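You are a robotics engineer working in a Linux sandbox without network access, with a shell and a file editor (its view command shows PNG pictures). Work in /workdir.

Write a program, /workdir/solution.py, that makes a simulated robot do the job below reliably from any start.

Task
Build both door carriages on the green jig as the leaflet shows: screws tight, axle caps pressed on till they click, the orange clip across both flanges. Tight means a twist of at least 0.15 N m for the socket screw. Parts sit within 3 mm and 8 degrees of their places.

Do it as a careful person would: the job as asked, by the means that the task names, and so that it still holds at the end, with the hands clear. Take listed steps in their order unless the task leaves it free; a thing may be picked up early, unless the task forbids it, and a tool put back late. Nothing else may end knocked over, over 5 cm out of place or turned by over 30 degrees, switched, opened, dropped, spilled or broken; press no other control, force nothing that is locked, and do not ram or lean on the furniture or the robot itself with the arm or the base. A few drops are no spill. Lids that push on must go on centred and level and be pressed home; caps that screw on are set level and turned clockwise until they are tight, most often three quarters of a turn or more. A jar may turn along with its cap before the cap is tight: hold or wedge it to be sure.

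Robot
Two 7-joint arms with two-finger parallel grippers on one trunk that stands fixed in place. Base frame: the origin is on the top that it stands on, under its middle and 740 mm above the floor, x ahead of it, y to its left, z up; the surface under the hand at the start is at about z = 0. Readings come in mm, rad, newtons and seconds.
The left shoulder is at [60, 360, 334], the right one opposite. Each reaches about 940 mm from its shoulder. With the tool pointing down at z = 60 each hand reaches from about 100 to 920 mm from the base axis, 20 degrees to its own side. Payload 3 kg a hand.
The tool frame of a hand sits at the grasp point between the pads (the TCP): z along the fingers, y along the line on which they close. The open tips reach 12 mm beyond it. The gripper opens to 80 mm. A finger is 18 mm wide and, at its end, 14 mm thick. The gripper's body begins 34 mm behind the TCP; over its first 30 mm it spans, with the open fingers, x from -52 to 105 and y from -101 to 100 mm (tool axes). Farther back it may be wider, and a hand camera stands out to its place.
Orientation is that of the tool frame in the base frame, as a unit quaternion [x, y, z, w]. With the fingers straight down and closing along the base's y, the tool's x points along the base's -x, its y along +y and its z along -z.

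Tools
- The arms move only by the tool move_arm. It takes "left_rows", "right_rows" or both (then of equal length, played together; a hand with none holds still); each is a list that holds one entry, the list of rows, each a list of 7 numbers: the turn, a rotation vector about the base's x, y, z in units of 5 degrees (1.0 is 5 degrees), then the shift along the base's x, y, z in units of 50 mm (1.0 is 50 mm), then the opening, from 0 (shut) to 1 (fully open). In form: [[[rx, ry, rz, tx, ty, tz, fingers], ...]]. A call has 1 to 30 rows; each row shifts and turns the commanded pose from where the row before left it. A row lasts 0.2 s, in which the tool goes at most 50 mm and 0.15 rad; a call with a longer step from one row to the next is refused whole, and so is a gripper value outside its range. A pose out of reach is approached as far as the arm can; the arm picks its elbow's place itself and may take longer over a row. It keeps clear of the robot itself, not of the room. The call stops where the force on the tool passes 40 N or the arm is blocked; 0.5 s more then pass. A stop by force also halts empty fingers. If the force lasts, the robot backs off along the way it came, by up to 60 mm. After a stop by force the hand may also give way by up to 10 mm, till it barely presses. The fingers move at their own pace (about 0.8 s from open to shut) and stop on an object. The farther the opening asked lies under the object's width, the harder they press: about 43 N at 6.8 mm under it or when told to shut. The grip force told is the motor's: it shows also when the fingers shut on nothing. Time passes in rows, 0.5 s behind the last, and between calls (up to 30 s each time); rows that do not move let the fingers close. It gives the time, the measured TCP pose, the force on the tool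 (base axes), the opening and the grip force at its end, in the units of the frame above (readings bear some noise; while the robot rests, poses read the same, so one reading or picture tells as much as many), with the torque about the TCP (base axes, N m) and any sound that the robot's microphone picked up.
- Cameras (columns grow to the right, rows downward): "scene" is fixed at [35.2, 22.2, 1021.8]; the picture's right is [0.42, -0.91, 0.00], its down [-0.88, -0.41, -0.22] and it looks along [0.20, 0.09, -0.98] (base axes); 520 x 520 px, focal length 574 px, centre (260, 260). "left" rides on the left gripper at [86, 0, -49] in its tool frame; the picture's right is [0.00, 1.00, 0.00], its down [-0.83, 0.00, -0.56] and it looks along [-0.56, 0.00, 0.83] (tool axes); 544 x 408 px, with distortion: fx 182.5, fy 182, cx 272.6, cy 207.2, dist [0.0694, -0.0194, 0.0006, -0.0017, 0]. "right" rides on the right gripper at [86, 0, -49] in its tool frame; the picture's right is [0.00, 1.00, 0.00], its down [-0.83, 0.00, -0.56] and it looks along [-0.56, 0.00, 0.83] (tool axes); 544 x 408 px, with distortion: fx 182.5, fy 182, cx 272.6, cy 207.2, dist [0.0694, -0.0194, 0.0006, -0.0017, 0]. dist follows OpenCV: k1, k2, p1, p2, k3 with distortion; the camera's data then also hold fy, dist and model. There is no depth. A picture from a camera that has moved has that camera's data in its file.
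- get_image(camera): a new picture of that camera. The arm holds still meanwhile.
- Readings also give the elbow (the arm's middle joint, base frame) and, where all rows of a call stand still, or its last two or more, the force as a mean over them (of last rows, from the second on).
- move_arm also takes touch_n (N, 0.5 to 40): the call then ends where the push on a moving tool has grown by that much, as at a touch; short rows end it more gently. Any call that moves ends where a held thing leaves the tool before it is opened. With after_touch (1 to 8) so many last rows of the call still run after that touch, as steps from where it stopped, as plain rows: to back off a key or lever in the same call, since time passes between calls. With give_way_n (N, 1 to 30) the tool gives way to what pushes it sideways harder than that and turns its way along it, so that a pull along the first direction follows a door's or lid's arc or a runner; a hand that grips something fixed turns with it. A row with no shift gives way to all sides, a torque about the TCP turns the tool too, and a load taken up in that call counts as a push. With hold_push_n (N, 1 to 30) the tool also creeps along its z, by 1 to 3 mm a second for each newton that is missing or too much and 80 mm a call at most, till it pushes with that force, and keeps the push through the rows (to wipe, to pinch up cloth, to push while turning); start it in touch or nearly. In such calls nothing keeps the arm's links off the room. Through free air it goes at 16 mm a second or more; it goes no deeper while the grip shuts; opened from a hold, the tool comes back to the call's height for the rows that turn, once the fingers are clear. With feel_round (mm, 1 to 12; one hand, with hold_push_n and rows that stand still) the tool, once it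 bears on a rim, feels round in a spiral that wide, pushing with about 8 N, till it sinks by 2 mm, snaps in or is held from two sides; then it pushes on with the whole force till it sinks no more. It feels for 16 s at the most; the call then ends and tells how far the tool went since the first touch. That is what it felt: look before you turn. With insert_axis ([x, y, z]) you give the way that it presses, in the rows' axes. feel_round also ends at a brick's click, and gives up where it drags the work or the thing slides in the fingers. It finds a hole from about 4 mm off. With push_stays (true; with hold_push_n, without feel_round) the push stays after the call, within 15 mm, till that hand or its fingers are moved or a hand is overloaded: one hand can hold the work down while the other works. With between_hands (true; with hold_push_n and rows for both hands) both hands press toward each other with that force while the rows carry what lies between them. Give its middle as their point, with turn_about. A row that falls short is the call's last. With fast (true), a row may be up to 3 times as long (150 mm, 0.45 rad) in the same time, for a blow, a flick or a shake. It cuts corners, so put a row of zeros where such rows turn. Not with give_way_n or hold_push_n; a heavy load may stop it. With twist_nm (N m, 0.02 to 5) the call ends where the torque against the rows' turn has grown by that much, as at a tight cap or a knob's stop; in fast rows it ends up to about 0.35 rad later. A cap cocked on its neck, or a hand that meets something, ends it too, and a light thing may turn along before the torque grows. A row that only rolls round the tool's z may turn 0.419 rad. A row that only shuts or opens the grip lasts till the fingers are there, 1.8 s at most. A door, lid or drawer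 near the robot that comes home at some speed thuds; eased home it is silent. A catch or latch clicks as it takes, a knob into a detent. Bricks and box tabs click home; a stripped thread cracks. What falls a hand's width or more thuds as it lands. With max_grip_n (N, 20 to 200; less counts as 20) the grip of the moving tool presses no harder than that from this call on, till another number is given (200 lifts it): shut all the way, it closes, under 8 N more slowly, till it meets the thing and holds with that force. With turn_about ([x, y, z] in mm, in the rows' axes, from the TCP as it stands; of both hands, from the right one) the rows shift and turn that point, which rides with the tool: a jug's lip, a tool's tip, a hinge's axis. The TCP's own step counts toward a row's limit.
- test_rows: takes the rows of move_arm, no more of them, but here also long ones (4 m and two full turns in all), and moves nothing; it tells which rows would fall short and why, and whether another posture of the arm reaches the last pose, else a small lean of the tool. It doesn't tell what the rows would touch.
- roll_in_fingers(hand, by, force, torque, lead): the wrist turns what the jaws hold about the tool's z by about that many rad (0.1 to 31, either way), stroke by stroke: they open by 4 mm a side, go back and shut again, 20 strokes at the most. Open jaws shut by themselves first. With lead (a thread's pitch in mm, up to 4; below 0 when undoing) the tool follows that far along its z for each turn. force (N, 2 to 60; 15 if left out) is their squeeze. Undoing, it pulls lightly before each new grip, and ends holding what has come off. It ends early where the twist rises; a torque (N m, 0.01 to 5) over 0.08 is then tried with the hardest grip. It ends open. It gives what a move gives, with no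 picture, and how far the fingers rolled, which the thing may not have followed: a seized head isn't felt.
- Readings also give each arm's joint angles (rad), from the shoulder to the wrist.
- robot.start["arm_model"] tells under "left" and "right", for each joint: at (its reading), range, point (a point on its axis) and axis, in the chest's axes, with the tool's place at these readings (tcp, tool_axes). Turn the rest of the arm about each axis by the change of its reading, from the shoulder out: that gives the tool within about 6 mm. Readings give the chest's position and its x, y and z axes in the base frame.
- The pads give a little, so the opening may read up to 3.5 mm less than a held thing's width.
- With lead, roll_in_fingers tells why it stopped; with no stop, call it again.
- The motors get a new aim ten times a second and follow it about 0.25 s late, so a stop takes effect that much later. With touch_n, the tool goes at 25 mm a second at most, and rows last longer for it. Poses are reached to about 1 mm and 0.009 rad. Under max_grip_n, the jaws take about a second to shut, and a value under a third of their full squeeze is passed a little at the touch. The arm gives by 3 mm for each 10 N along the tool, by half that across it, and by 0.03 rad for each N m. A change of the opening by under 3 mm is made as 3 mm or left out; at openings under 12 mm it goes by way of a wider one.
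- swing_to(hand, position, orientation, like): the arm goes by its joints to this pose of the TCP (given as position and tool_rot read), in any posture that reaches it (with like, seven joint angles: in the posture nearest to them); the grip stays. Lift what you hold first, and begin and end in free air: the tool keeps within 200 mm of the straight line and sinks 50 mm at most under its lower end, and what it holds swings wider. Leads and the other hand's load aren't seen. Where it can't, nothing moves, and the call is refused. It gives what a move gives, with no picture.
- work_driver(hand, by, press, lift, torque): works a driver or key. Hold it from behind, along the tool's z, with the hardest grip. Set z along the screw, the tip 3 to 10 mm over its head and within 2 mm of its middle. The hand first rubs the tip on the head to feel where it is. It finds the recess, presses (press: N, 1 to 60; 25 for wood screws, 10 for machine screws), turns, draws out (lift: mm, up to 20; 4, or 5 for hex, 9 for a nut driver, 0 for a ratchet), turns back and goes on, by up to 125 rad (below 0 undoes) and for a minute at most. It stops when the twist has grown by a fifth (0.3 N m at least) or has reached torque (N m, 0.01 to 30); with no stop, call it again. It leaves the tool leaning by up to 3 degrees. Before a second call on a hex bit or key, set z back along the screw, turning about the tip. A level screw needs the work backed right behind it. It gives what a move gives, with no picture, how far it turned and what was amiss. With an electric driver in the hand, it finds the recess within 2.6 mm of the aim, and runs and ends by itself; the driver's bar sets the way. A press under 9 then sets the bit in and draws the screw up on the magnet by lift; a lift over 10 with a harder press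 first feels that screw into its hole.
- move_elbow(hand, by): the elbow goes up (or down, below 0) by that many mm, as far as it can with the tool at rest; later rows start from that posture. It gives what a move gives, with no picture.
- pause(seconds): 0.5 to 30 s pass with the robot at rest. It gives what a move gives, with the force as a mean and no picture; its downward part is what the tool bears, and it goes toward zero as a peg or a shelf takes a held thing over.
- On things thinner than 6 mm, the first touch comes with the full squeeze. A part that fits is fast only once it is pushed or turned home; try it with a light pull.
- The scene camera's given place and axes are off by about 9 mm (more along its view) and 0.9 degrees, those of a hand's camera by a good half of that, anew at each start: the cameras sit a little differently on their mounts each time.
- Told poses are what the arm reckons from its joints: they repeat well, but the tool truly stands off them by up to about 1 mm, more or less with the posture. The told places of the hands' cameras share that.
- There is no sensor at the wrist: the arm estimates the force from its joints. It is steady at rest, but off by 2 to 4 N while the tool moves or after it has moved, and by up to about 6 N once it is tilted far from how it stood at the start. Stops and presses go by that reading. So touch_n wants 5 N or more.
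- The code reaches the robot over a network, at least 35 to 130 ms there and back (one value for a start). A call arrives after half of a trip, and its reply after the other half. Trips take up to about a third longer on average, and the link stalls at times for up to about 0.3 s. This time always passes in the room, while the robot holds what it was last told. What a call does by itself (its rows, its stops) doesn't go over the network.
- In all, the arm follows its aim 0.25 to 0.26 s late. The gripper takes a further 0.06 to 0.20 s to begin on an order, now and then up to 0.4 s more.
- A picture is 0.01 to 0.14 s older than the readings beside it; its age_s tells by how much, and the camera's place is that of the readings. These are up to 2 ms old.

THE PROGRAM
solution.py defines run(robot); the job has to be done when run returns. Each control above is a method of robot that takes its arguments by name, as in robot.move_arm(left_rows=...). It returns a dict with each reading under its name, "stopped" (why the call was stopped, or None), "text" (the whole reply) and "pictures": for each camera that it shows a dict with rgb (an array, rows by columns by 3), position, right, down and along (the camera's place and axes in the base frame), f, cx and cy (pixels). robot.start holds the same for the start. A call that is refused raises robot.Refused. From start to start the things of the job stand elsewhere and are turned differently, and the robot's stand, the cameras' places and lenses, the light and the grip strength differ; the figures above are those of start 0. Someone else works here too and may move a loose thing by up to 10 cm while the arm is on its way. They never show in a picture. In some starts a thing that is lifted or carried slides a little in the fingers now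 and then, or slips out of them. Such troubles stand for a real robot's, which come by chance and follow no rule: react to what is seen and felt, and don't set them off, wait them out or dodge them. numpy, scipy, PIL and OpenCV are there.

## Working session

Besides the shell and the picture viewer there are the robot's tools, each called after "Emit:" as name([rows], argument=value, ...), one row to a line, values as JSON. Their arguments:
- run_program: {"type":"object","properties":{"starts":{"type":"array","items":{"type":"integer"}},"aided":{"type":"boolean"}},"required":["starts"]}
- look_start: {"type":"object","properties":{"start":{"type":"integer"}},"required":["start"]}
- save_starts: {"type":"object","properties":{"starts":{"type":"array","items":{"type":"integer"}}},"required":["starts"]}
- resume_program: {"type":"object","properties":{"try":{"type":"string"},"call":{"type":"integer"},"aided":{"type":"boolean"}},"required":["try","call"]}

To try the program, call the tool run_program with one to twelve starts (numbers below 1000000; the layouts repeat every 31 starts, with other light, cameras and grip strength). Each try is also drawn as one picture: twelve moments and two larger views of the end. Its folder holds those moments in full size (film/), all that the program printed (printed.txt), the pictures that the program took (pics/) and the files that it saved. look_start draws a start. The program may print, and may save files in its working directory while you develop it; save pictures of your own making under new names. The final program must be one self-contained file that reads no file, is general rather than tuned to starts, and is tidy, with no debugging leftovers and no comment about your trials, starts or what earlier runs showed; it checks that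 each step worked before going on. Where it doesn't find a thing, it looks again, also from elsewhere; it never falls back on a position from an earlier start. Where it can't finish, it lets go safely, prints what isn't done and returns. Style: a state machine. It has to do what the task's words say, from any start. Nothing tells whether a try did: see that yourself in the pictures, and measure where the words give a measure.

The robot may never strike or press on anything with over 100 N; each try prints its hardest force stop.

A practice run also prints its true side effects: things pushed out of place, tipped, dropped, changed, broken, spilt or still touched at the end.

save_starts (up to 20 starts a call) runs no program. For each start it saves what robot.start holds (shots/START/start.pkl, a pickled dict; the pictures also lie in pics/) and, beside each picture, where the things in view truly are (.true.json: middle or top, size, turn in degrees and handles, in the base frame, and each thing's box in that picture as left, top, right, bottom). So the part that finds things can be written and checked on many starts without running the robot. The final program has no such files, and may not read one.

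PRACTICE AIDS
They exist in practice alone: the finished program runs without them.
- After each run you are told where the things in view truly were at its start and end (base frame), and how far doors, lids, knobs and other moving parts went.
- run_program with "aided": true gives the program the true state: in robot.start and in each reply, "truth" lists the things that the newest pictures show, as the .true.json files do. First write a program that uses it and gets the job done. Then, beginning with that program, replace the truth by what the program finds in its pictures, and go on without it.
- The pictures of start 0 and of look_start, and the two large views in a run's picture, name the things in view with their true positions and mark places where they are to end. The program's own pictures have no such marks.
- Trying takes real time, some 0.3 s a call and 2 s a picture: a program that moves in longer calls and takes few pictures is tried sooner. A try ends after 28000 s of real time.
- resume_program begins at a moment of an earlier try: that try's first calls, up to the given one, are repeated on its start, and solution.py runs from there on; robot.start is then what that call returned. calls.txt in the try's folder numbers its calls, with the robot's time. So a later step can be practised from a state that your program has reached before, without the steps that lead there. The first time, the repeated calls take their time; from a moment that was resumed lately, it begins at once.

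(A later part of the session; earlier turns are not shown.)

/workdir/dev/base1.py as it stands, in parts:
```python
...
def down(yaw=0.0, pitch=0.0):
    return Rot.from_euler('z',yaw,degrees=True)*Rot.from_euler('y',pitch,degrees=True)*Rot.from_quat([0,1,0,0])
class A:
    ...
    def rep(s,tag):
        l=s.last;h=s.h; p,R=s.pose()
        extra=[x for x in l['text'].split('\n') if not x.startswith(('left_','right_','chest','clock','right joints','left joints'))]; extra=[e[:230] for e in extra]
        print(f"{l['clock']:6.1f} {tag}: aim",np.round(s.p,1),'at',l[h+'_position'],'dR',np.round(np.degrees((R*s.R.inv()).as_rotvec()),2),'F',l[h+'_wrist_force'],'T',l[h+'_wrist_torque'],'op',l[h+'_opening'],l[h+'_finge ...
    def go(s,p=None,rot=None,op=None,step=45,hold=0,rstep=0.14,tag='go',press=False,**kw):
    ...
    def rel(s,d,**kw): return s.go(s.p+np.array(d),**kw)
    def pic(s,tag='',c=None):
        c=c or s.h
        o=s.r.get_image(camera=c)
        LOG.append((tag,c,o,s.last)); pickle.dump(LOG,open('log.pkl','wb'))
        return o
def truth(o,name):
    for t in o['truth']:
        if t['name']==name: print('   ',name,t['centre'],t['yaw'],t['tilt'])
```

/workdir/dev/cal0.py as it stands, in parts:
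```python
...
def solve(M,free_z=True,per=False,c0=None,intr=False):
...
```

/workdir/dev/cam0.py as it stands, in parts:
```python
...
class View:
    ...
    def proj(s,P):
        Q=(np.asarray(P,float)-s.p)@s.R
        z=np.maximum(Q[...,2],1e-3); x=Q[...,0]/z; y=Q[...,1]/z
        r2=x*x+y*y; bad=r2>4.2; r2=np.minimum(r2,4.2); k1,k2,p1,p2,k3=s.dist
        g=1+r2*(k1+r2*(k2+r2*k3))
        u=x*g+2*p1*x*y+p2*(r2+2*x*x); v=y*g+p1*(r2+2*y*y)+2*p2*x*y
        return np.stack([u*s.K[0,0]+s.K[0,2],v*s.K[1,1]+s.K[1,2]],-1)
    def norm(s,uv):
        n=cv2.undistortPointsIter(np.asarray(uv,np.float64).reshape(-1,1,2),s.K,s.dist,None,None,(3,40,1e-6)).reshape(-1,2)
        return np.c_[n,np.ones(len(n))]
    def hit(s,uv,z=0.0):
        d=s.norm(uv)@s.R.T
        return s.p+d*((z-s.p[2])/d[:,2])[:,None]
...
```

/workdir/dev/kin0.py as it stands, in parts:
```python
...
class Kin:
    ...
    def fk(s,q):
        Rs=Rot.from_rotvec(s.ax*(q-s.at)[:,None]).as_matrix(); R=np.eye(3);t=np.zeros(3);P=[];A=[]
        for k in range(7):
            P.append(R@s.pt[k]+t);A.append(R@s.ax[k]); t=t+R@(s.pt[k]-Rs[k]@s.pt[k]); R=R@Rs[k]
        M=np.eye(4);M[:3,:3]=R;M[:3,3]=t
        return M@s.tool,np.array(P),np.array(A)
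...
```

View /workdir/tmp/a.png

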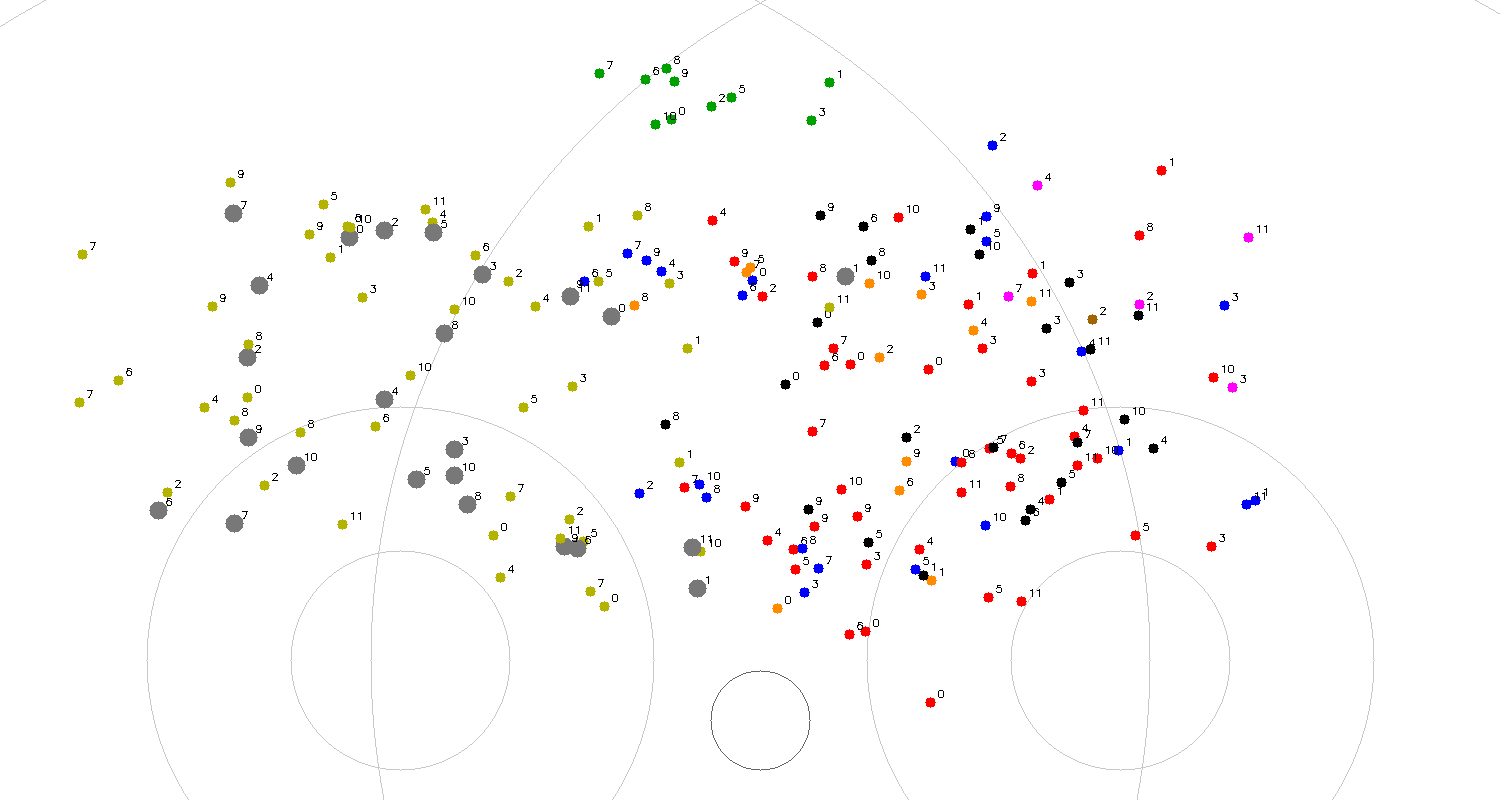

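```bash
cd /workdir; cat > tmp/ik.py <<'EOF'
import sys; sys.path.insert(0,'dev')
from kin0 import *
s=pickle.load(open('shots/0/start.pkl','rb')); k=Kin(s['arm_model']['right'],np.array(s['chest position']))
L=pickle.load(open('runs/004_start0/log.pkl','rb'))[:32]
def follow(q,M1,w,lam):
    M0=k.fk(q)[0]; rv=Rot.from_matrix(M1[:3,:3]@M0[:3,:3].T).as_rotvec()
    for t in np.linspace(0,1,31)[1:]:
        p=M0[:3,3]*(1-t)+M1[:3,3]*t; R=Rot.from_rotvec(rv*t).as_matrix()@M0[:3,:3]
        for _ in range(3):
            M,P,A=k.fk(q); J=np.vstack([np.cross(A,M[:3,3]-P).T/1000,A.T*w])
            e=np.r_[(p-M[:3,3])/1000,w*Rot.from_matrix(R@M[:3,:3].T).as_rotvec()]
            q=q+J.T@np.linalg.solve(J@J.T+lam*np.eye(6),e)
    return q
for a,b in zip(L[:-1],L[1:]):
    q0=np.array(a[3]['right_joint angles']);q1=np.array(b[3]['right_joint angles'])
    q=follow(q0,k.fk(q1)[0],1,1e-6); print(np.round(q1-q0,2),np.round(q-q1,2))
EOF
python3 tmp/ik.py | head -24
cat > tmp/sph.py <<'EOF'
import sys; sys.path.insert(0,'dev')
from kin0 import *
from cam0 import *
def spheres(k,q,side):
    M,P,A=k.fk(q); S=[]
    def seg(a,b,r,n):
        for t in np.linspace(0,1,n): S.append((*(a+(b-a)*t),r))
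    sh,el,wr=P[0],P[3],P[4]; fore=A[4]*np.sign(A[4]@(wr-el))
    seg(sh-[0,0,280],sh-[0,0,60],68,4); seg(sh-62*A[1],sh+62*A[1],62,3); seg(sh,P[2],60,5); seg(el-58*A[3],el+58*A[3],58,3)
    seg(wr-384*fore,wr-220*fore,58,3); seg(wr-190*fore+50*A[5],wr-50*fore+90*A[5],42,4); seg(wr-0*A[5],wr+80*A[5],52,3)
    t=lambda *p: M[:3,:3]@np.array(p,float)+M[:3,3]
    seg(t(0,0,-240),t(0,0,-130),48,4); seg(t(86,0,-49),t(86,0,-49),20,1); seg(t(0,-75,-60),t(0,75,-60),28,5); seg(t(60,0,-125),t(60,0,-125),28,1)
    return np.array(S)
ims=[]
for i in (2,9,10,7):
    s=pickle.load(open(f'shots/{i}/start.pkl','rb')); v=View(s['pictures']['scene']); im=cv2.resize(v.rgb[...,::-1],None,fx=1.5,fy=1.5)
    for h in ('left','right'):
        k=Kin(s['arm_model'][h],np.array(s['chest position']))
        for x in spheres(k,np.array(s[h+'_joint angles']),h):
            d=(x[:3]-v.p)@v.R[:,2]
            if d>100: cv2.circle(im,tuple((v.proj(x[:3])*1.5).astype(int).tolist()),int(1.5*x[3]*v.K[0,0]/d),(0,0,255) if h=='left' else (255,0,0),1)
    ims.append(im)
cv2.imwrite('tmp/a.png',np.vstack([np.hstack(ims[:2]),np.hstack(ims[2:])]))
EOF
python3 tmp/sph.py
```

```text
[-0.05  0.2   0.03  0.01 -0.16 -0.18 -0.67] [ 0. -0. -0.  0.  0. -0. -0.]
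[-0.13  0.01  0.13  0.   -0.06  0.   -0.74] [ 0. -0. -0.  0.  0. -0. -0.]
[-0.11  0.02  0.1  -0.   -0.07  0.01 -0.75] [-0.03  0.01  0.03 -0.   -0.02  0.    0.01]
[-0.14  0.04  0.13 -0.01 -0.1   0.02 -0.7 ] [ 0. -0. -0.  0.  0. -0. -0.]
[ 0.34  0.01 -0.25 -0.24  0.08  0.5   1.55] [ 0. -0. -0.  0.  0. -0. -0.]
[-0.06 -0.04 -0.09  0.07  0.64 -0.12  0.98] [ 0. -0. -0. -0.  0.  0. -0.]
[ 0.31 -0.05 -0.22  0.19 -0.38 -0.43  1.23] [ 0. -0. -0.  0.  0. -0. -0.]
[-0.21  0.01  0.09  0.21 -0.12 -0.22 -0.88] [-0.  0.  0. -0. -0.  0.  0.]
[ 0.2   0.27 -0.02 -0.49 -0.04  0.25  0.19] [-0.01  0.    0.   -0.   -0.    0.    0.  ]
[-0.44  0.02  0.24  0.02  0.39  0.26 -0.53] [ 0. -0. -0. -0.  0.  0. -0.]
[-0.01 -0.25  0.04  0.51 -0.68 -0.51 -0.9 ] [-0.01  0.    0.01 -0.   -0.01  0.    0.01]
[ 0.24  0.28 -0.02 -0.49  0.01  0.25  0.13] [-0.  0.  0. -0. -0.  0.  0.]
[-0.18  0.07 -0.01 -0.21  0.06  0.13 -0.3 ] [-0.  0.  0. -0. -0.  0.  0.]
[-0.24  0.12  0.26 -0.03 -0.26  0.1  -1.42] [-0.01  0.    0.01 -0.   -0.01  0.    0.  ]
[ 0.09 -0.   -0.1   0.    0.04 -0.07  0.52] [ 0.02 -0.01 -0.02  0.    0.02 -0.01 -0.01]
[ 0.36  0.04 -0.25 -0.34  0.18  0.58  0.95] [-0.01  0.    0.01 -0.   -0.01  0.    0.  ]
[-0.11 -0.07 -0.06  0.14  0.65 -0.26  1.04] [-0.    0.    0.01  0.   -0.   -0.    0.  ]
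[-0.19 -0.17 -0.04  0.31  0.01 -0.08 -0.23] [-0.  0.  0.  0. -0. -0.  0.]
[-0.06 -0.09  0.1   0.29 -0.58 -0.5  -1.03] [-0.  0.  0. -0. -0.  0.  0.]
[-0.22  0.    0.22  0.04 -0.18  0.06 -0.9 ] [ 0. -0. -0.  0.  0. -0. -0.]
[ 0.37  0.11 -0.28 -0.36  0.3   0.58  1.36] [-0.  0.  0. -0. -0.  0.  0.]
[-0.12 -0.22  0.07  0.58 -0.2  -0.78 -0.31] [-0.  0.  0. -0. -0.  0.  0.]
[-0.03  0.02  0.02 -0.18  0.75  0.47  0.89] [-0.  0.  0.  0. -0. -0.  0.]
[-0.18 -0.14 -0.1   0.23 -0.04 -0.04 -0.26] [-0.  0.  0.  0. -0. -0.  0.]
```

View /workdir/tmp/a.png

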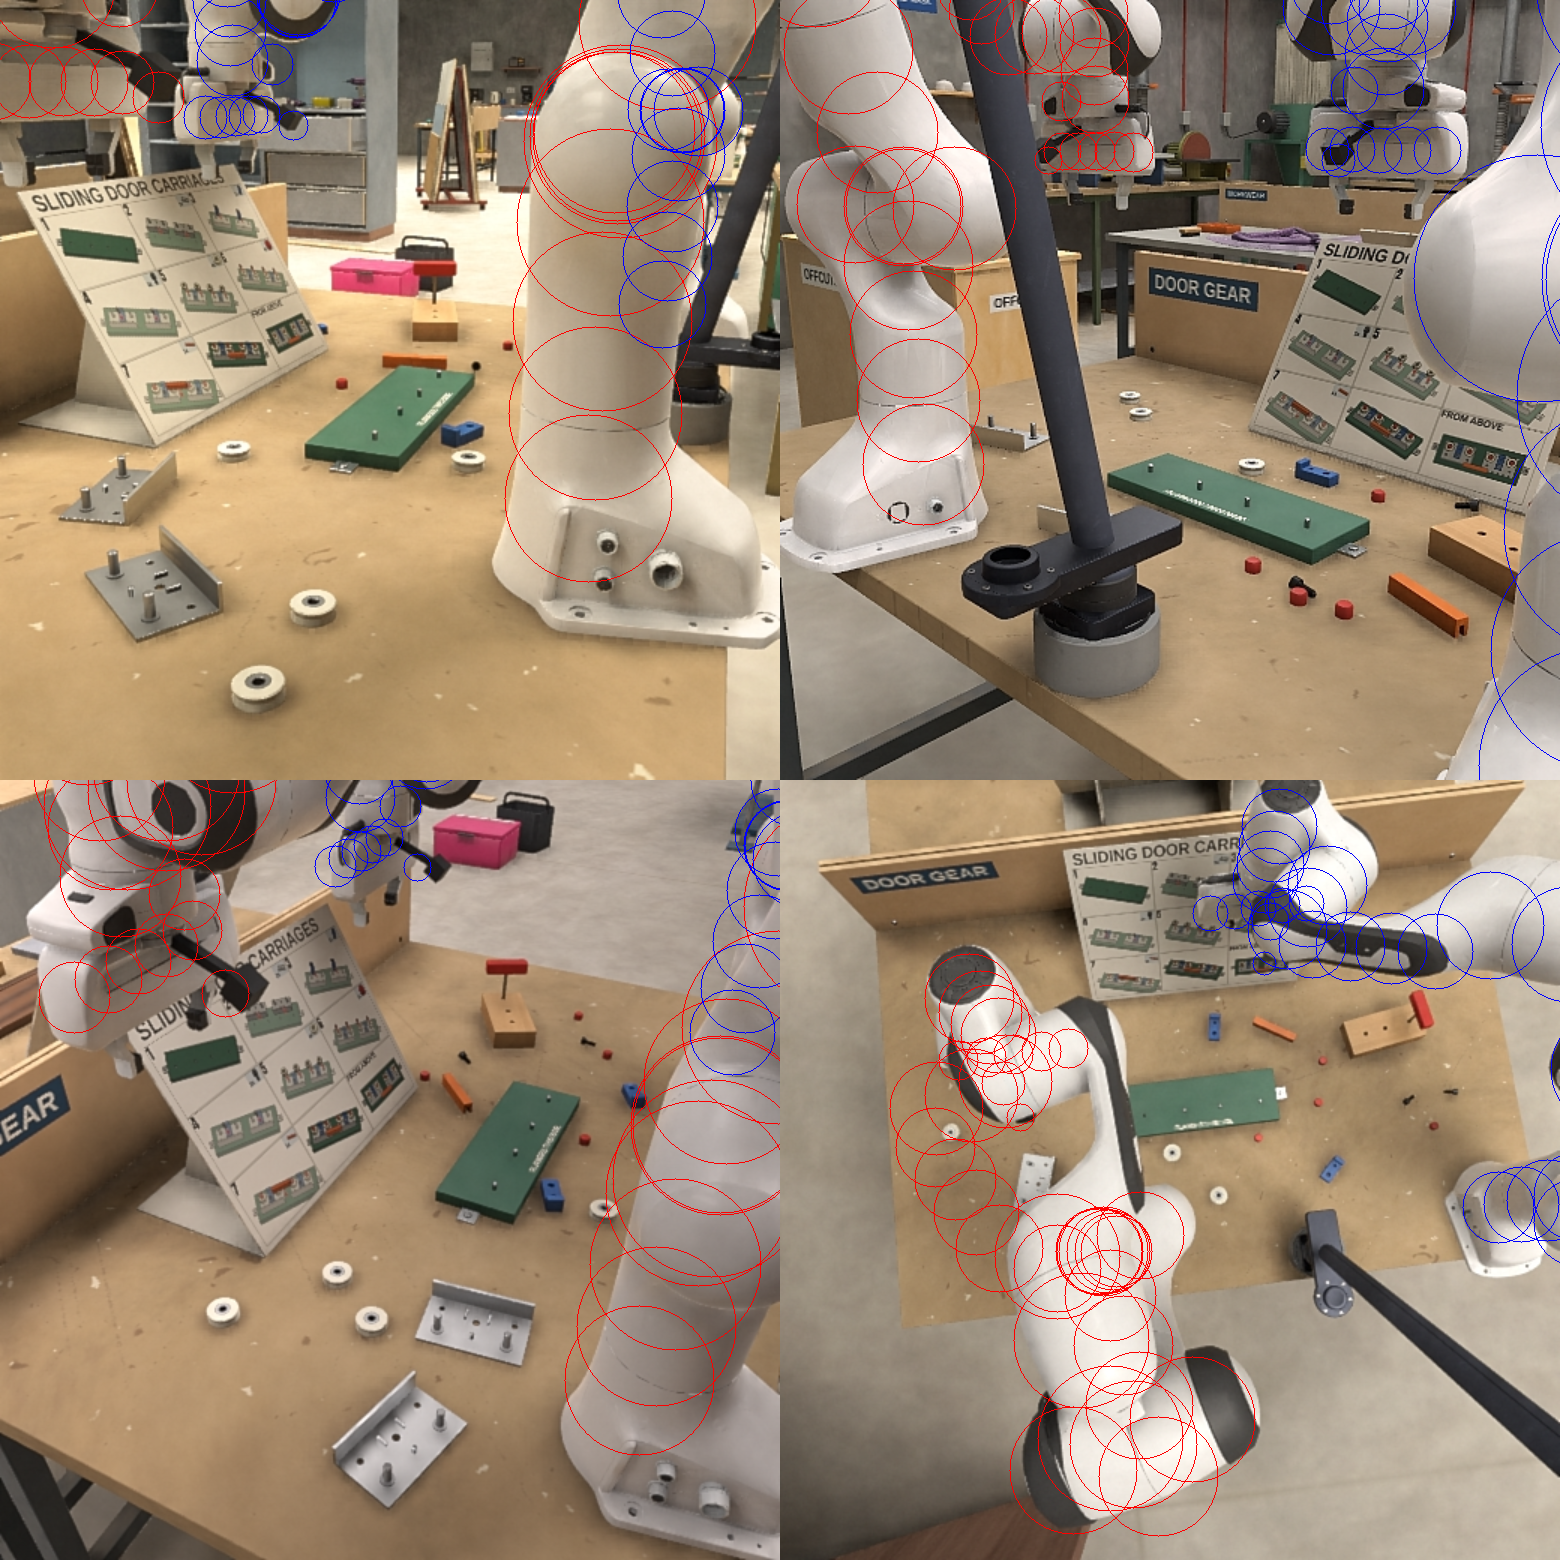

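```bash
cd /workdir; cat > tmp/post.py <<'EOF'
import sys; sys.path.insert(0,'dev')
from cam0 import *
s=pickle.load(open('shots/9/start.pkl','rb')); v=View(s['pictures']['scene'])
def at(u,w,y=0):
    d=v.norm([[(u-780)/1.5,w/1.5]])[0]@v.R.T; return np.round(v.p+d*(y-v.p[1])/d[1])
for n,p in dict(foot=(1087,540),top=(985,0),footL=(1060,540),footR=(1113,530),plateF=(1175,512),plateB=(965,570),baseL=(1035,660),baseR=(1160,650)).items(): print(n,at(*p))
s=pickle.load(open('shots/0/start.pkl','rb')); v=View(s['pictures']['scene'])
for n,p in dict(a=(210,465),b=(107,570),c=(35,525),d=(200,450)).items(): print(n,v.hit([[p[0]/1.5,p[1]/1.5]],5).round())
for n,p in dict(a=(400,548),b=(440,562)).items(): print(n,v.hit([[p[0]/1.5,p[1]/1.5]],105).round())
EOF
python3 tmp/post.py
cat >> dev/base1.py <<'EOF'
sys.path.insert(0,'/workdir/dev')
from kin0 import Kin
def ik(a,p,R,j7=None):
    st=pickle.load(open('/workdir/shots/0/start.pkl','rb')); k=Kin(st['arm_model'][a.h],np.array(st['chest position'])); sg=1 if a.h=='right' else -1
    az=np.arctan2(p[1]-k.pt[0][1],p[0]-60); x=R.as_matrix()[:,1]; yaw=np.arctan2(-x[0],x[1]); j=sg*(az-yaw); j=(j+0.785+np.pi)%(2*np.pi)-np.pi-0.785
    q=np.array([sg*az,.4,0,2.2,0,.7,j])
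    for _ in range(200):
        M,P,Ax=k.fk(q); J=np.vstack([np.cross(Ax,M[:3,3]-P).T/1000,Ax.T]); e=np.r_[(p-M[:3,3])/1000,Rot.from_matrix(R.as_matrix()@M[:3,:3].T).as_rotvec()]
        Ji=J.T@np.linalg.inv(J@J.T+1e-4*np.eye(6)); q=np.clip(q+0.3*(Ji@e+(np.eye(7)-Ji@J)@(-q*[0,0,1,0,.3,0,0])),k.rng[:,0],k.rng[:,1])
    return q
def swing(a,p,R):
    q=ik(a,np.array(p,float),R); t=time.time()
    a.last=a.r.swing_to(hand=a.h,position=[float(x) for x in p],orientation=R.as_quat().tolist(),like=q.tolist()); a.p=np.array(p,float);a.R=R; a.rep('swing %.1fs'%(time.time()-t)); print('    q',q.round(2),a.last[a.h+'_joint angles'])
EOF
cat dev/base1.py > solution.py; cat >> solution.py <<'EOF'
def run(robot):
    a=A(robot,'right')
    a.go([400,-150,250])
    swing(a,[480,-230,130],down(0,40))
    for pit in (45,55,62):
        a.go([480,-230,70],down(0,pit),op=20,hold=1)
        a.go([480,-230,0],touch_n=5,step=4,tag='TOUCH %d'%pit)
    a.go([450,-230,130])
    # bracket
    yaw=6.5; c=np.array([403.4,148.1]); ey=np.array([-np.sin(np.radians(yaw)),np.cos(np.radians(yaw))])
    g=c-31.7*ey
    swing(a,[*g,150],down(yaw+180))
    a.go([*g,60],op=25,hold=1); truth(a.pic('pre'),'roller bracket')
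    a.go([*g,21],step=20,hold=1)
    a.go(op=0,tag='grip'); a.pic('grip')
    a.go([*g,70],step=20,hold=1);truth(a.pic('lift'),'roller bracket')
    J=np.array([265.0,79.25])
    t=J+[1-31.7,-75]
    a.go([*t,70],down(90),hold=1)
    a.go([*t,21+18+14],hold=1);a.pic('above')
    a.go([*t,21+18-3],step=2,touch_n=8,tag='TOUCH')
    a.go(hold=2);truth(a.pic('in'),'roller bracket')
    a.go(op=20)
    a.rel([0,0,60]);truth(a.pic('done'),'roller bracket')
EOF
```

```text
foot [-12.   0. 103.]
top [-82.   0. 482.]
footL [-39.   0. 112.]
footR [ 15.   0. 103.]
plateF [85.  0. 97.]
plateB [-122.    0.  117.]
baseL [-66.   0.  23.]
baseR [ 67.   0. -27.]
a [[ 67. 273.   5.]]
b [[-92. 324.   5.]]
c [[-82. 425.   5.]]
d [[ 78. 292.   5.]]
a [[ 70.  27. 105.]]
b [[ 75. -17. 105.]]
```

Emit:
run_program(starts=[0], aided=true)

```text
start 0: the program ran to its end; ended at 39 s after 26 calls; force stops 0; side effects: none; picture: runs/007_start0/film.png
truly, at the start (base frame, mm): roller bracket middle [404.0, 149.0, 13.0], turned 7.0 degrees; anti-jump block middle [440.0, 8.0, 11.0], turned -119.0 degrees; door wheel middle [114.0, 156.0, 6.0], turned 113.0 degrees; roller bracket middle [483.0, 411.0, 13.0], turned -24.0 degrees; anti-jump block middle [259.0, -195.0, 11.0], turned 147.0 degrees; door wheel middle [323.0, 513.0, 6.0], turned -16.0 degrees; door wheel middle [185.0, 267.0, 6.0], turned 18.0 degrees; pair clip middle [112.0, -17.0, 9.0], turned 62.0 degrees; socket screw middle [398.0, -57.0, 5.0], turned -107.0 degrees; axle cap middle [18.0, -170.0, 6.0], turned -62.0 degrees; axle cap middle [89.0, -105.0, 6.0], turned 14.0 degrees; socket screw middle [336.0, -25.0, 5.0], turned -139.0 degrees; axle cap middle [351.0, -168.0, 6.0], turned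 144.0 degrees; axle cap middle [356.0, -90.0, 6.0], turned -47.0 degrees; leaflet middle [601.0, 89.0, 133.0], turned -90.0 degrees
truly, at the end (base frame, mm): roller bracket middle [430.0, 217.0, 13.0], turned 5.0 degrees; anti-jump block middle [440.0, 8.0, 11.0], turned -119.0 degrees; door wheel middle [171.0, 408.0, 6.0], turned -71.0 degrees; door wheel middle [114.0, 156.0, 6.0], turned 113.0 degrees; roller bracket middle [483.0, 411.0, 13.0], turned -24.0 degrees; door wheel middle [323.0, 513.0, 6.0], turned -16.0 degrees; door wheel middle [185.0, 267.0, 6.0], turned 18.0 degrees; pair clip middle [112.0, -17.0, 9.0], turned 62.0 degrees; socket screw middle [398.0, -57.0, 5.0], turned -107.0 degrees; axle cap middle [18.0, -170.0, 6.0], turned -62.0 degrees; axle cap middle [89.0, -105.0, 6.0], turned 14.0 degrees; socket screw middle [336.0, -25.0, 5.0], turned -139.0 degrees; axle cap middle [351.0, -168.0, 6.0], turned 144.0 degrees; axle cap middle [356.0, -90.0, 6.0], turned -47.0 degrees; leaflet middle [608.0, 150.0, 133.0], turned -87.0 degrees
] [0.89, 0.374, 0.054, 2.07, -0.033, 0.702, -2.29]
  25.0 go: aim [407.  116.6  60. ] at [406.9, 116.4, 60.4] dR [-0.11 -0.01  0.04] F [0.2, -0.1, -1.0] T [0.02, -0.08, 0.0] op 24.6 0.0 ['hardest press of base, trunk or arm so far: 73 N', 'stops so far: 4']
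    roller bracket [424.0, 201.0, 13.0] 4.0 0
    roller bracket [483.0, 411.0, 13.0] -24.0 0
  26.2 go: aim [407.  116.6  21. ] at [406.9, 116.3, 20.3] dR [-0.23 -0.01  0.04] F [-0.6, 0.5, -0.1] T [0.13, -0.27, 0.0] op 24.6 0.0 ['hardest press of base, trunk or arm so far: 73 N', 'stops so far: 4']
  27.3 grip: aim [407.  116.6  21. ] at [406.7, 116.2, 21.5] dR [-0.23 -0.01  0.04] F [-0.4, 0.7, -0.8] T [0.1, -0.18, -0.05] op 0.0 33.2 ['hardest press of base, trunk or arm so far: 73 N', 'stops so far: 4']
  28.7 go: aim [407.  116.6  70. ] at [407.0, 116.6, 70.2] dR [-0.23 -0.01  0.04] F [-0.4, -0.2, -0.5] T [0.16, 0.01, -0.08] op 0.0 33.6 ['hardest press of base, trunk or arm so far: 73 N', 'stops so far: 4']
    roller bracket [430.0, 217.0, 13.0] 5.0 0
    roller bracket [483.0, 411.0, 13.0] -24.0 0
  32.1 go: aim [234.3   4.2  70. ] at [234.6, 4.8, 70.2] dR [-0.08 -0.24 -0.16] F [-0.9, 0.7, 0.0] T [-0.06, -0.11, -0.04] op 0.0 33.2 ['hardest press of base, trunk or arm so far: 73 N', 'stops so far: 4']
  33.0 go: aim [234.3   4.2  53. ] at [234.0, 4.6, 52.8] dR [-0.08 -0.24 -0.16] F [-0.8, -0.5, 0.5] T [0.21, -0.16, -0.06] op 0.0 33.2 ['hardest press of base, trunk or arm so far: 73 N', 'stops so far: 4']
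  35.4 TOUCH: aim [234.3   4.2  36. ] at [233.9, 5.1, 35.6] dR [-0.08 -0.24 -0.16] F [0.6, 0.1, 0.5] T [0.04, -0.11, -0.06] op 0.0 33.3 ['hardest press of base, trunk or arm so far: 73 N', 'stops so far: 4']
  36.6 go: aim [234.3   4.2  36. ] at [234.1, 5.1, 35.7] dR [-0.08 -0.24 -0.16] F [0.6, 0.1, 0.3] T [0.03, -0.11, -0.06] op 0.0 33.1 ['hardest press of base, trunk or arm so far: 73 N', 'stops so far: 4']
    roller bracket [430.0, 217.0, 13.0] 5.0 0
    roller bracket [483.0, 411.0, 13.0] -24.0 0
  37.6 go: aim [234.3   4.2  36. ] at [234.0, 5.1, 35.7] dR [-0.08 -0.24 -0.16] F [0.5, 0.1, 0.4] T [0.06, -0.11, -0.07] op 20.0 0.1 ['hardest press of base, trunk or arm so far: 73 N', 'stops so far: 4']
  38.5 go: aim [234.3   4.2  96. ] at [234.3, 5.0, 95.8] dR [-0.08 -0.24 -0.16] F [-0.6, -0.1, -0.7] T [0.09, -0.27, -0.09] op 20.0 0.0 ['hardest press of base, trunk or arm so far: 73 N', 'stops so far: 4']
    roller bracket [430.0, 217.0, 13.0] 5.0 0
    roller bracket [483.0, 411.0, 13.0] -24.0 0
```

```bash
cd /workdir; d=$(ls -d runs/* | tail -1); head -14 $d/printed.txt | sed "s/'stops so far[^']*'//; s/the force on the tool changed.*//" | cut -c1-230
```

```text
   1.6 go: aim [ 400. -150.  250.] at [399.5, -149.9, 250.3] dR [ 0.23 -0.23 -0.  ] F [-0.8, -0.3, 0.1] T [0.19, -0.11, 0.0] op 80.1 0.1 []
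   3.5 swing 1.3s: aim [ 480. -230.  130.] at [480.1, -230.4, 129.7] dR [0.   0.13 0.  ] F [2.1, -0.7, 1.5] T [0.21, 0.05, 0.01] op 80.1 0.0 []
    q [0.22 0.39 0.01 2.08 0.15 1.36 0.15] [0.244, 0.394, -0.009, 2.077, 0.157, 1.358, 0.147]
   4.7 go: aim [ 480. -230.   70.] at [479.7, -229.7, 70.0] dR [-0.11 -0.23  0.04] F [2.3, -1.2, 2.0] T [0.2, 0.01, -0.12] op 19.6 0.0 []
   8.4 TOUCH 45: aim [ 480. -230.    0.] at [480.1, -230.1, 15.7] dR [-0.11 -0.23  0.04] F [2.6, -2.0, 1.5] T [0.25, -0.12, -0.08] op 19.8 0.0 ["stopped in row 16 (right hand): 
  10.4 go: aim [ 480. -230.   70.] at [464.6, -231.2, 68.9] dR [ 0.1  -0.33 -0.05] F [2.1, -0.8, 2.3] T [0.37, -0.13, 0.05] op 19.6 0.1 ['the right wrist leant on something, up to 79 N', 'hardest press of base, trunk or arm so far
  14.7 TOUCH 55: aim [ 480. -230.    0.] at [463.8, -230.1, 21.5] dR [0. 0. 0.] F [2.3, -0.7, 1.9] T [0.28, -0.11, 0.06] op 19.6 0.0 ['the right wrist leant on something, up to 43 N', 'hardest press of base, trunk or arm so far: 7
  16.5 go: aim [ 480. -230.   70.] at [455.3, -230.4, 43.4] dR [-0.31 -3.85 -0.08] F [1.4, -1.0, 2.3] T [0.24, -0.11, 0.09] op 19.6 0.0 ['the right wrist leant on something, up to 34 N', 'hardest press of base, trunk or arm so far
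  18.6 TOUCH 62: aim [ 480. -230.    0.] at [467.5, -230.2, 21.5] dR [ 0.1  -0.   -0.06] F [1.9, -1.1, 3.0] T [0.23, -0.38, 0.09] op 19.6 0.1 ['the right wrist leant on something, up to 35 N', 'hardest press of base, trunk or arm 
  19.8 go: aim [ 450. -230.  130.] at [449.1, -229.5, 129.5] dR [-0.1  -0.16  0.06] F [2.4, -1.5, 1.2] T [0.09, 0.02, -0.15] op 19.6 0.1 ['the right wrist leant on something, up to 9 N', 'hardest press of base, trunk or arm so far
  23.8 swing 3.1s: aim [407.  116.6 150. ] at [406.8, 116.8, 149.9] dR [-0.23 -0.01  0.04] F [0.2, -0.6, -0.3] T [-0.01, 0.03, -0.05] op 19.6 0.0 ['hardest press of base, trunk or arm so far: 73 N', ]
    q [ 0.94  0.37 -0.    2.07 -0.    0.7  -2.31] [0.89, 0.374, 0.054, 2.07, -0.033, 0.702, -2.29]
  25.0 go: aim [407.  116.6  60. ] at [406.9, 116.4, 60.4] dR [-0.11 -0.01  0.04] F [0.2, -0.1, -1.0] T [0.02, -0.08, 0.0] op 24.6 0.0 ['hardest press of base, trunk or arm so far: 73 N', ]
    roller bracket [424.0, 201.0, 13.0] 4.0 0
```

```bash
cd /workdir; sed -i "s/extra=\[e\[:230\] for e in extra\]/extra=[e[:90] for e in extra if not e.startswith(('stops so far','hardest press'))]/" dev/base1.py; cat dev/base1.py > solution.py; cat >> solution.py <<'EOF'
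J=np.array([265.0,79.25])
def onjig(b,x,y): return J+[1+y,-(b+x)]
def run(robot):
    a=A(robot,'right')
    a.go([400,-50,250])
    yaw=6.5; c=np.array([403.4,148.1]); ey=np.array([-np.sin(np.radians(yaw)),np.cos(np.radians(yaw))])
    g=c-31.7*ey
    swing(a,[*g,150],down(yaw+180))
    a.go([*g,60],op=25,hold=1); truth(a.pic('pre'),'roller bracket')
    a.go([*g,21],step=20,hold=1)
    a.go(op=0,tag='grip'); a.pic('grip')
    a.go([*g,70],step=20,hold=1);truth(a.pic('lift'),'roller bracket')
    t=onjig(75,0,-31.7)
    a.go([*t,70],down(90),hold=1)
    a.go([*t,21+18+14],hold=1);a.pic('above')
    a.go([*t,21+18-3],step=2,touch_n=8,tag='TOUCH')
    a.go(hold=2);truth(a.pic('in'),'roller bracket')
    a.go(op=20)
    a.rel([0,0,60]);truth(a.pic('done'),'roller bracket')
    # block
    g=np.array([439.3,7.4])
    a.go([*g,60],down(-119+90),op=40,hold=1); truth(a.pic('pre'),'anti-jump block')
    a.go([*g,17],step=20,hold=1)
    a.go(op=0,tag='grip'); a.pic('grip')
    a.go([*g,80],step=20,hold=1);truth(a.pic('lift'),'anti-jump block')
    t=onjig(75,0,7)
    a.go([*t,80],down(0),hold=1)
    a.go([*t,17+22+10],hold=1);a.pic('above')
    a.go([*t,17+22-3],step=2,touch_n=8,tag='TOUCH')
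    a.go(hold=2);truth(a.pic('in'),'anti-jump block')
    a.go(op=28)
    a.rel([0,0,50]);truth(a.pic('done'),'anti-jump block')
EOF
```

```text
(no output)
```

Emit:
run_program(starts=[0], aided=true)

```text
start 0: the program ran to its end; ended at 35 s after 34 calls; force stops 0; side effects: none; picture: runs/008_start0/film.png
truly, at the start (base frame, mm): roller bracket middle [404.0, 149.0, 13.0], turned 7.0 degrees; anti-jump block middle [440.0, 8.0, 11.0], turned -119.0 degrees; door wheel middle [114.0, 156.0, 6.0], turned 113.0 degrees; roller bracket middle [483.0, 411.0, 13.0], turned -24.0 degrees; anti-jump block middle [259.0, -195.0, 11.0], turned 147.0 degrees; door wheel middle [323.0, 513.0, 6.0], turned -16.0 degrees; door wheel middle [185.0, 267.0, 6.0], turned 18.0 degrees; pair clip middle [112.0, -17.0, 9.0], turned 62.0 degrees; socket screw middle [398.0, -57.0, 5.0], turned -107.0 degrees; axle cap middle [18.0, -170.0, 6.0], turned -62.0 degrees; axle cap middle [89.0, -105.0, 6.0], turned 14.0 degrees; socket screw middle [336.0, -25.0, 5.0], turned -139.0 degrees; axle cap middle [351.0, -168.0, 6.0], turned 144.0 degrees; axle cap middle [356.0, -90.0, 6.0], turned -47.0 degrees; leaflet middle [601.0, 89.0, 133.0], turned -90.0 degrees
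truly, at the end (base frame, mm): roller bracket middle [388.0, 125.0, 13.0], turned -9.0 degrees; anti-jump block middle [440.0, 8.0, 11.0], turned -119.0 degrees; door wheel middle [114.0, 156.0, 6.0], turned 113.0 degrees; roller bracket middle [483.0, 411.0, 13.0], turned -24.0 degrees; anti-jump block middle [259.0, -195.0, 11.0], turned 147.0 degrees; door wheel middle [323.0, 513.0, 6.0], turned -16.0 degrees; door wheel middle [185.0, 267.0, 6.0], turned 18.0 degrees; pair clip middle [112.0, -17.0, 9.0], turned 62.0 degrees; socket screw middle [398.0, -57.0, 5.0], turned -107.0 degrees; axle cap middle [18.0, -170.0, 6.0], turned -62.0 degrees; axle cap middle [89.0, -105.0, 6.0], turned 14.0 degrees; socket screw middle [336.0, -25.0, 5.0], turned -139.0 degrees; axle cap middle [351.0, -168.0, 6.0], turned 144.0 degrees; axle cap middle [356.0, -90.0, 6.0], turned -47.0 degrees; leaflet middle [601.0, 89.0, 133.0], turned -90.0 degrees; screw holder middle [290.0, -337.0, 16.0], turned -109.0 degrees
17, -0.17, -0.11] op 20.0 0.1 []
    roller bracket [388.0, 125.0, 13.0] -9.0 0
    roller bracket [483.0, 411.0, 13.0] -24.0 0
  24.5 go: aim [439.3   7.4  60. ] at [408.5, 5.9, 65.2] dR [  0.25   0.05 -27.05] F [-1.2, -0.1, -1.4] T [0.04, -0.23, -0.05] op 40.0 0.0 ['right hand out of reach, approached as far as the arm can: row 20 (row 20: joint 7 at its ']
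   SHORT [-0.531, 1.264, 1.316, 2.246, -1.478, 1.182, -3.646]
    anti-jump block [440.0, 8.0, 11.0] -119.0 0
    anti-jump block [259.0, -195.0, 11.0] 147.0 0
  25.7 go: aim [439.3   7.4  17. ] at [428.4, 6.7, 34.0] dR [-0.28 -0.76 -1.59] F [-1.7, -0.9, -0.1] T [0.12, -0.22, 0.06] op 40.0 0.0 ['right hand out of reach, approached as far as the arm can: row 3 (row 3: joint 7 at its en']
   SHORT [-0.478, 1.264, 1.227, 2.18, -1.513, 1.121, -3.641]
  26.8 grip: aim [428.4   6.7  34. ] at [428.5, 6.6, 34.0] dR [0. 0. 0.] F [-1.9, -0.9, -0.2] T [0.14, -0.23, 0.04] op 0.0 33.3 []
  27.6 go: aim [439.3   7.4  80. ] at [429.9, 7.1, 41.8] dR [0.16 0.05 0.  ] F [-0.9, -0.3, -1.3] T [0.0, -0.18, -0.06] op 0.0 33.3 ['right hand out of reach, approached as far as the arm can: row 1 (row 1: joint 7 at its en']
   SHORT [-0.518, 1.354, 1.29, 2.182, -1.562, 1.216, -3.644]
    anti-jump block [440.0, 8.0, 11.0] -119.0 0
    anti-jump block [259.0, -195.0, 11.0] 147.0 0
  28.4 go: aim [273.    4.2  80. ] at [429.8, 7.1, 41.7] dR [  0.36  -0.72 -57.64] F [-0.9, -0.3, -1.6] T [0.02, -0.18, -0.06] op 0.0 33.5 ['right hand out of reach, approached as far as the arm can: row 1 (row 1: joint 7 at its en']
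   SHORT [-0.517, 1.353, 1.29, 2.182, -1.562, 1.216, -3.644]
  30.0 go: aim [273.    4.2  49. ] at [272.6, 3.4, 48.5] dR [ 0.1  -0.06  0.  ] F [0.2, 0.1, 0.3] T [0.13, -0.03, 0.08] op 0.0 33.4 []
  32.0 TOUCH: aim [273.    4.2  36. ] at [273.2, 4.0, 35.8] dR [ 0.1  -0.06  0.  ] F [-0.8, 0.3, 1.5] T [0.05, -0.08, 0.15] op 0.0 33.6 []
  33.1 go: aim [273.    4.2  36. ] at [273.2, 3.9, 35.8] dR [ 0.1  -0.06  0.  ] F [-0.6, 0.4, 1.5] T [0.03, -0.06, 0.15] op 0.0 33.7 []
    anti-jump block [440.0, 8.0, 11.0] -119.0 0
    anti-jump block [259.0, -195.0, 11.0] 147.0 0
  34.3 go: aim [273.    4.2  36. ] at [273.4, 3.8, 35.2] dR [ 0.1  -0.06  0.  ] F [0.2, 0.5, 1.2] T [0.09, -0.02, 0.14] op 27.9 0.0 []
  35.3 go: aim [273.    4.2  86. ] at [272.9, 3.6, 86.0] dR [0.15 0.05 0.16] F [0.5, 0.1, -0.6] T [0.01, -0.03, -0.11] op 27.9 0.1 []
    anti-jump block [440.0, 8.0, 11.0] -119.0 0
    anti-jump block [259.0, -195.0, 11.0] 147.0 0
```

```bash
cd /workdir; cat > dev/mont.py <<'EOF'
import pickle,cv2,numpy as np,sys,glob
d=sorted(glob.glob('runs/*'))[-1] if len(sys.argv)<2 or sys.argv[1]=='-' else sys.argv[1]
L=pickle.load(open(d+'/log.pkl','rb'))
idx=eval(sys.argv[2]) if len(sys.argv)>2 else range(len(L))
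ims=[]
for i in idx:
    l=L[i]; a=l[2]['pictures'][l[1]]['rgb'][::-1,::-1,::-1]
    a=cv2.resize(a[40:270,120:425],(400,300),interpolation=cv2.INTER_CUBIC).copy(); cv2.putText(a,f'{i} {l[0]}',(5,15),0,0.5,(0,255,255),1); ims.append(a)
while len(ims)%4: ims.append(0*ims[0])
cv2.imwrite('tmp/a.png',np.vstack([np.hstack(ims[i:i+4]) for i in range(0,len(ims),4)]))
EOF
python3 dev/mont.py; d=$(ls -d runs/* | tail -1); head -22 $d/printed.txt | cut -c1-200 | grep -v '483.0, 411'
```

```text
   1.3 go: aim [400. -50. 250.] at [399.2, -50.0, 249.9] dR [ 0.11 -0.11 -0.  ] F [0.3, -0.4, -1.1] T [0.32, 0.23, 0.0] op 80.1 0.2 []
   6.2 swing 3.7s: aim [407.  116.6 150. ] at [406.7, 116.8, 150.1] dR [-0.36  0.21 -0.08] F [0.1, -0.6, -0.5] T [0.15, 0.03, -0.01] op 80.1 0.0 []
    q [ 0.94  0.37 -0.    2.07 -0.    0.7  -2.31] [0.881, 0.375, 0.063, 2.068, -0.037, 0.705, -2.286]
   7.3 go: aim [407.  116.6  60. ] at [406.9, 116.7, 60.2] dR [-0.22 -0.24 -0.08] F [-0.7, -0.1, 0.1] T [0.13, -0.22, 0.16] op 24.6 0.0 []
    roller bracket [404.0, 149.0, 13.0] 7.0 0
   8.5 go: aim [407.  116.6  21. ] at [407.0, 116.6, 21.1] dR [-0.22 -0.24 -0.19] F [-0.6, -0.4, -1.3] T [-0.04, -0.14, 0.0] op 24.6 0.0 []
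   9.6 grip: aim [407.  116.6  21. ] at [406.9, 116.5, 21.2] dR [-0.1  -0.24 -0.08] F [-0.7, 0.1, -1.6] T [-0.03, -0.21, 0.03] op 3.7 42.9 []
  11.0 go: aim [407.  116.6  70. ] at [406.7, 116.6, 70.2] dR [-0.11 -0.01 -0.08] F [-1.3, 0.4, -3.5] T [0.1, -0.11, -0.11] op 3.7 42.5 []
    roller bracket [404.0, 149.0, 62.0] 6.0 0
  12.6 go: aim [234.3   4.2  70. ] at [345.0, 76.5, 69.9] dR [ 0.17 -0.17 61.87] F [0.9, -0.8, 0.6] T [0.25, 0.11, 0.01] op 0.0 33.3 ['stopped in row 5 (right hand): the held thing left the tool; the 
  14.0 go: aim [234.3   4.2  53. ] at [234.4, 4.1, 52.9] dR [-0.06 -0.22 -0.  ] F [-0.7, 0.9, -0.1] T [0.03, -0.2, 0.01] op 0.0 32.8 []
  16.4 TOUCH: aim [234.3   4.2  36. ] at [234.5, 5.0, 35.9] dR [0. 0. 0.] F [-0.3, -0.3, 0.5] T [0.01, -0.02, 0.13] op 0.0 33.4 []
  17.5 go: aim [234.3   4.2  36. ] at [234.5, 5.0, 36.0] dR [0. 0. 0.] F [-0.4, -0.4, 0.6] T [0.02, 0.0, 0.14] op 0.0 33.1 []
    roller bracket [388.0, 125.0, 13.0] -9.0 0
  18.5 go: aim [234.3   4.2  36. ] at [234.4, 5.0, 36.0] dR [0. 0. 0.] F [-0.4, -0.3, 0.4] T [0.02, -0.02, 0.15] op 20.0 0.0 []
  19.5 go: aim [234.3   4.2  96. ] at [234.0, 4.1, 95.8] dR [-0.06 -0.22  0.11] F [-0.8, 1.6, -0.7] T [-0.17, -0.17, -0.11] op 20.0 0.1 []
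    roller bracket [388.0, 125.0, 13.0] -9.0 0
  24.5 go: aim [439.3   7.4  60. ] at [408.5, 5.9, 65.2] dR [  0.25   0.05 -27.05] F [-1.2, -0.1, -1.4] T [0.04, -0.23, -0.05] op 40.0 0.0 ['right hand out of reach, approached as far as the arm can: 
```

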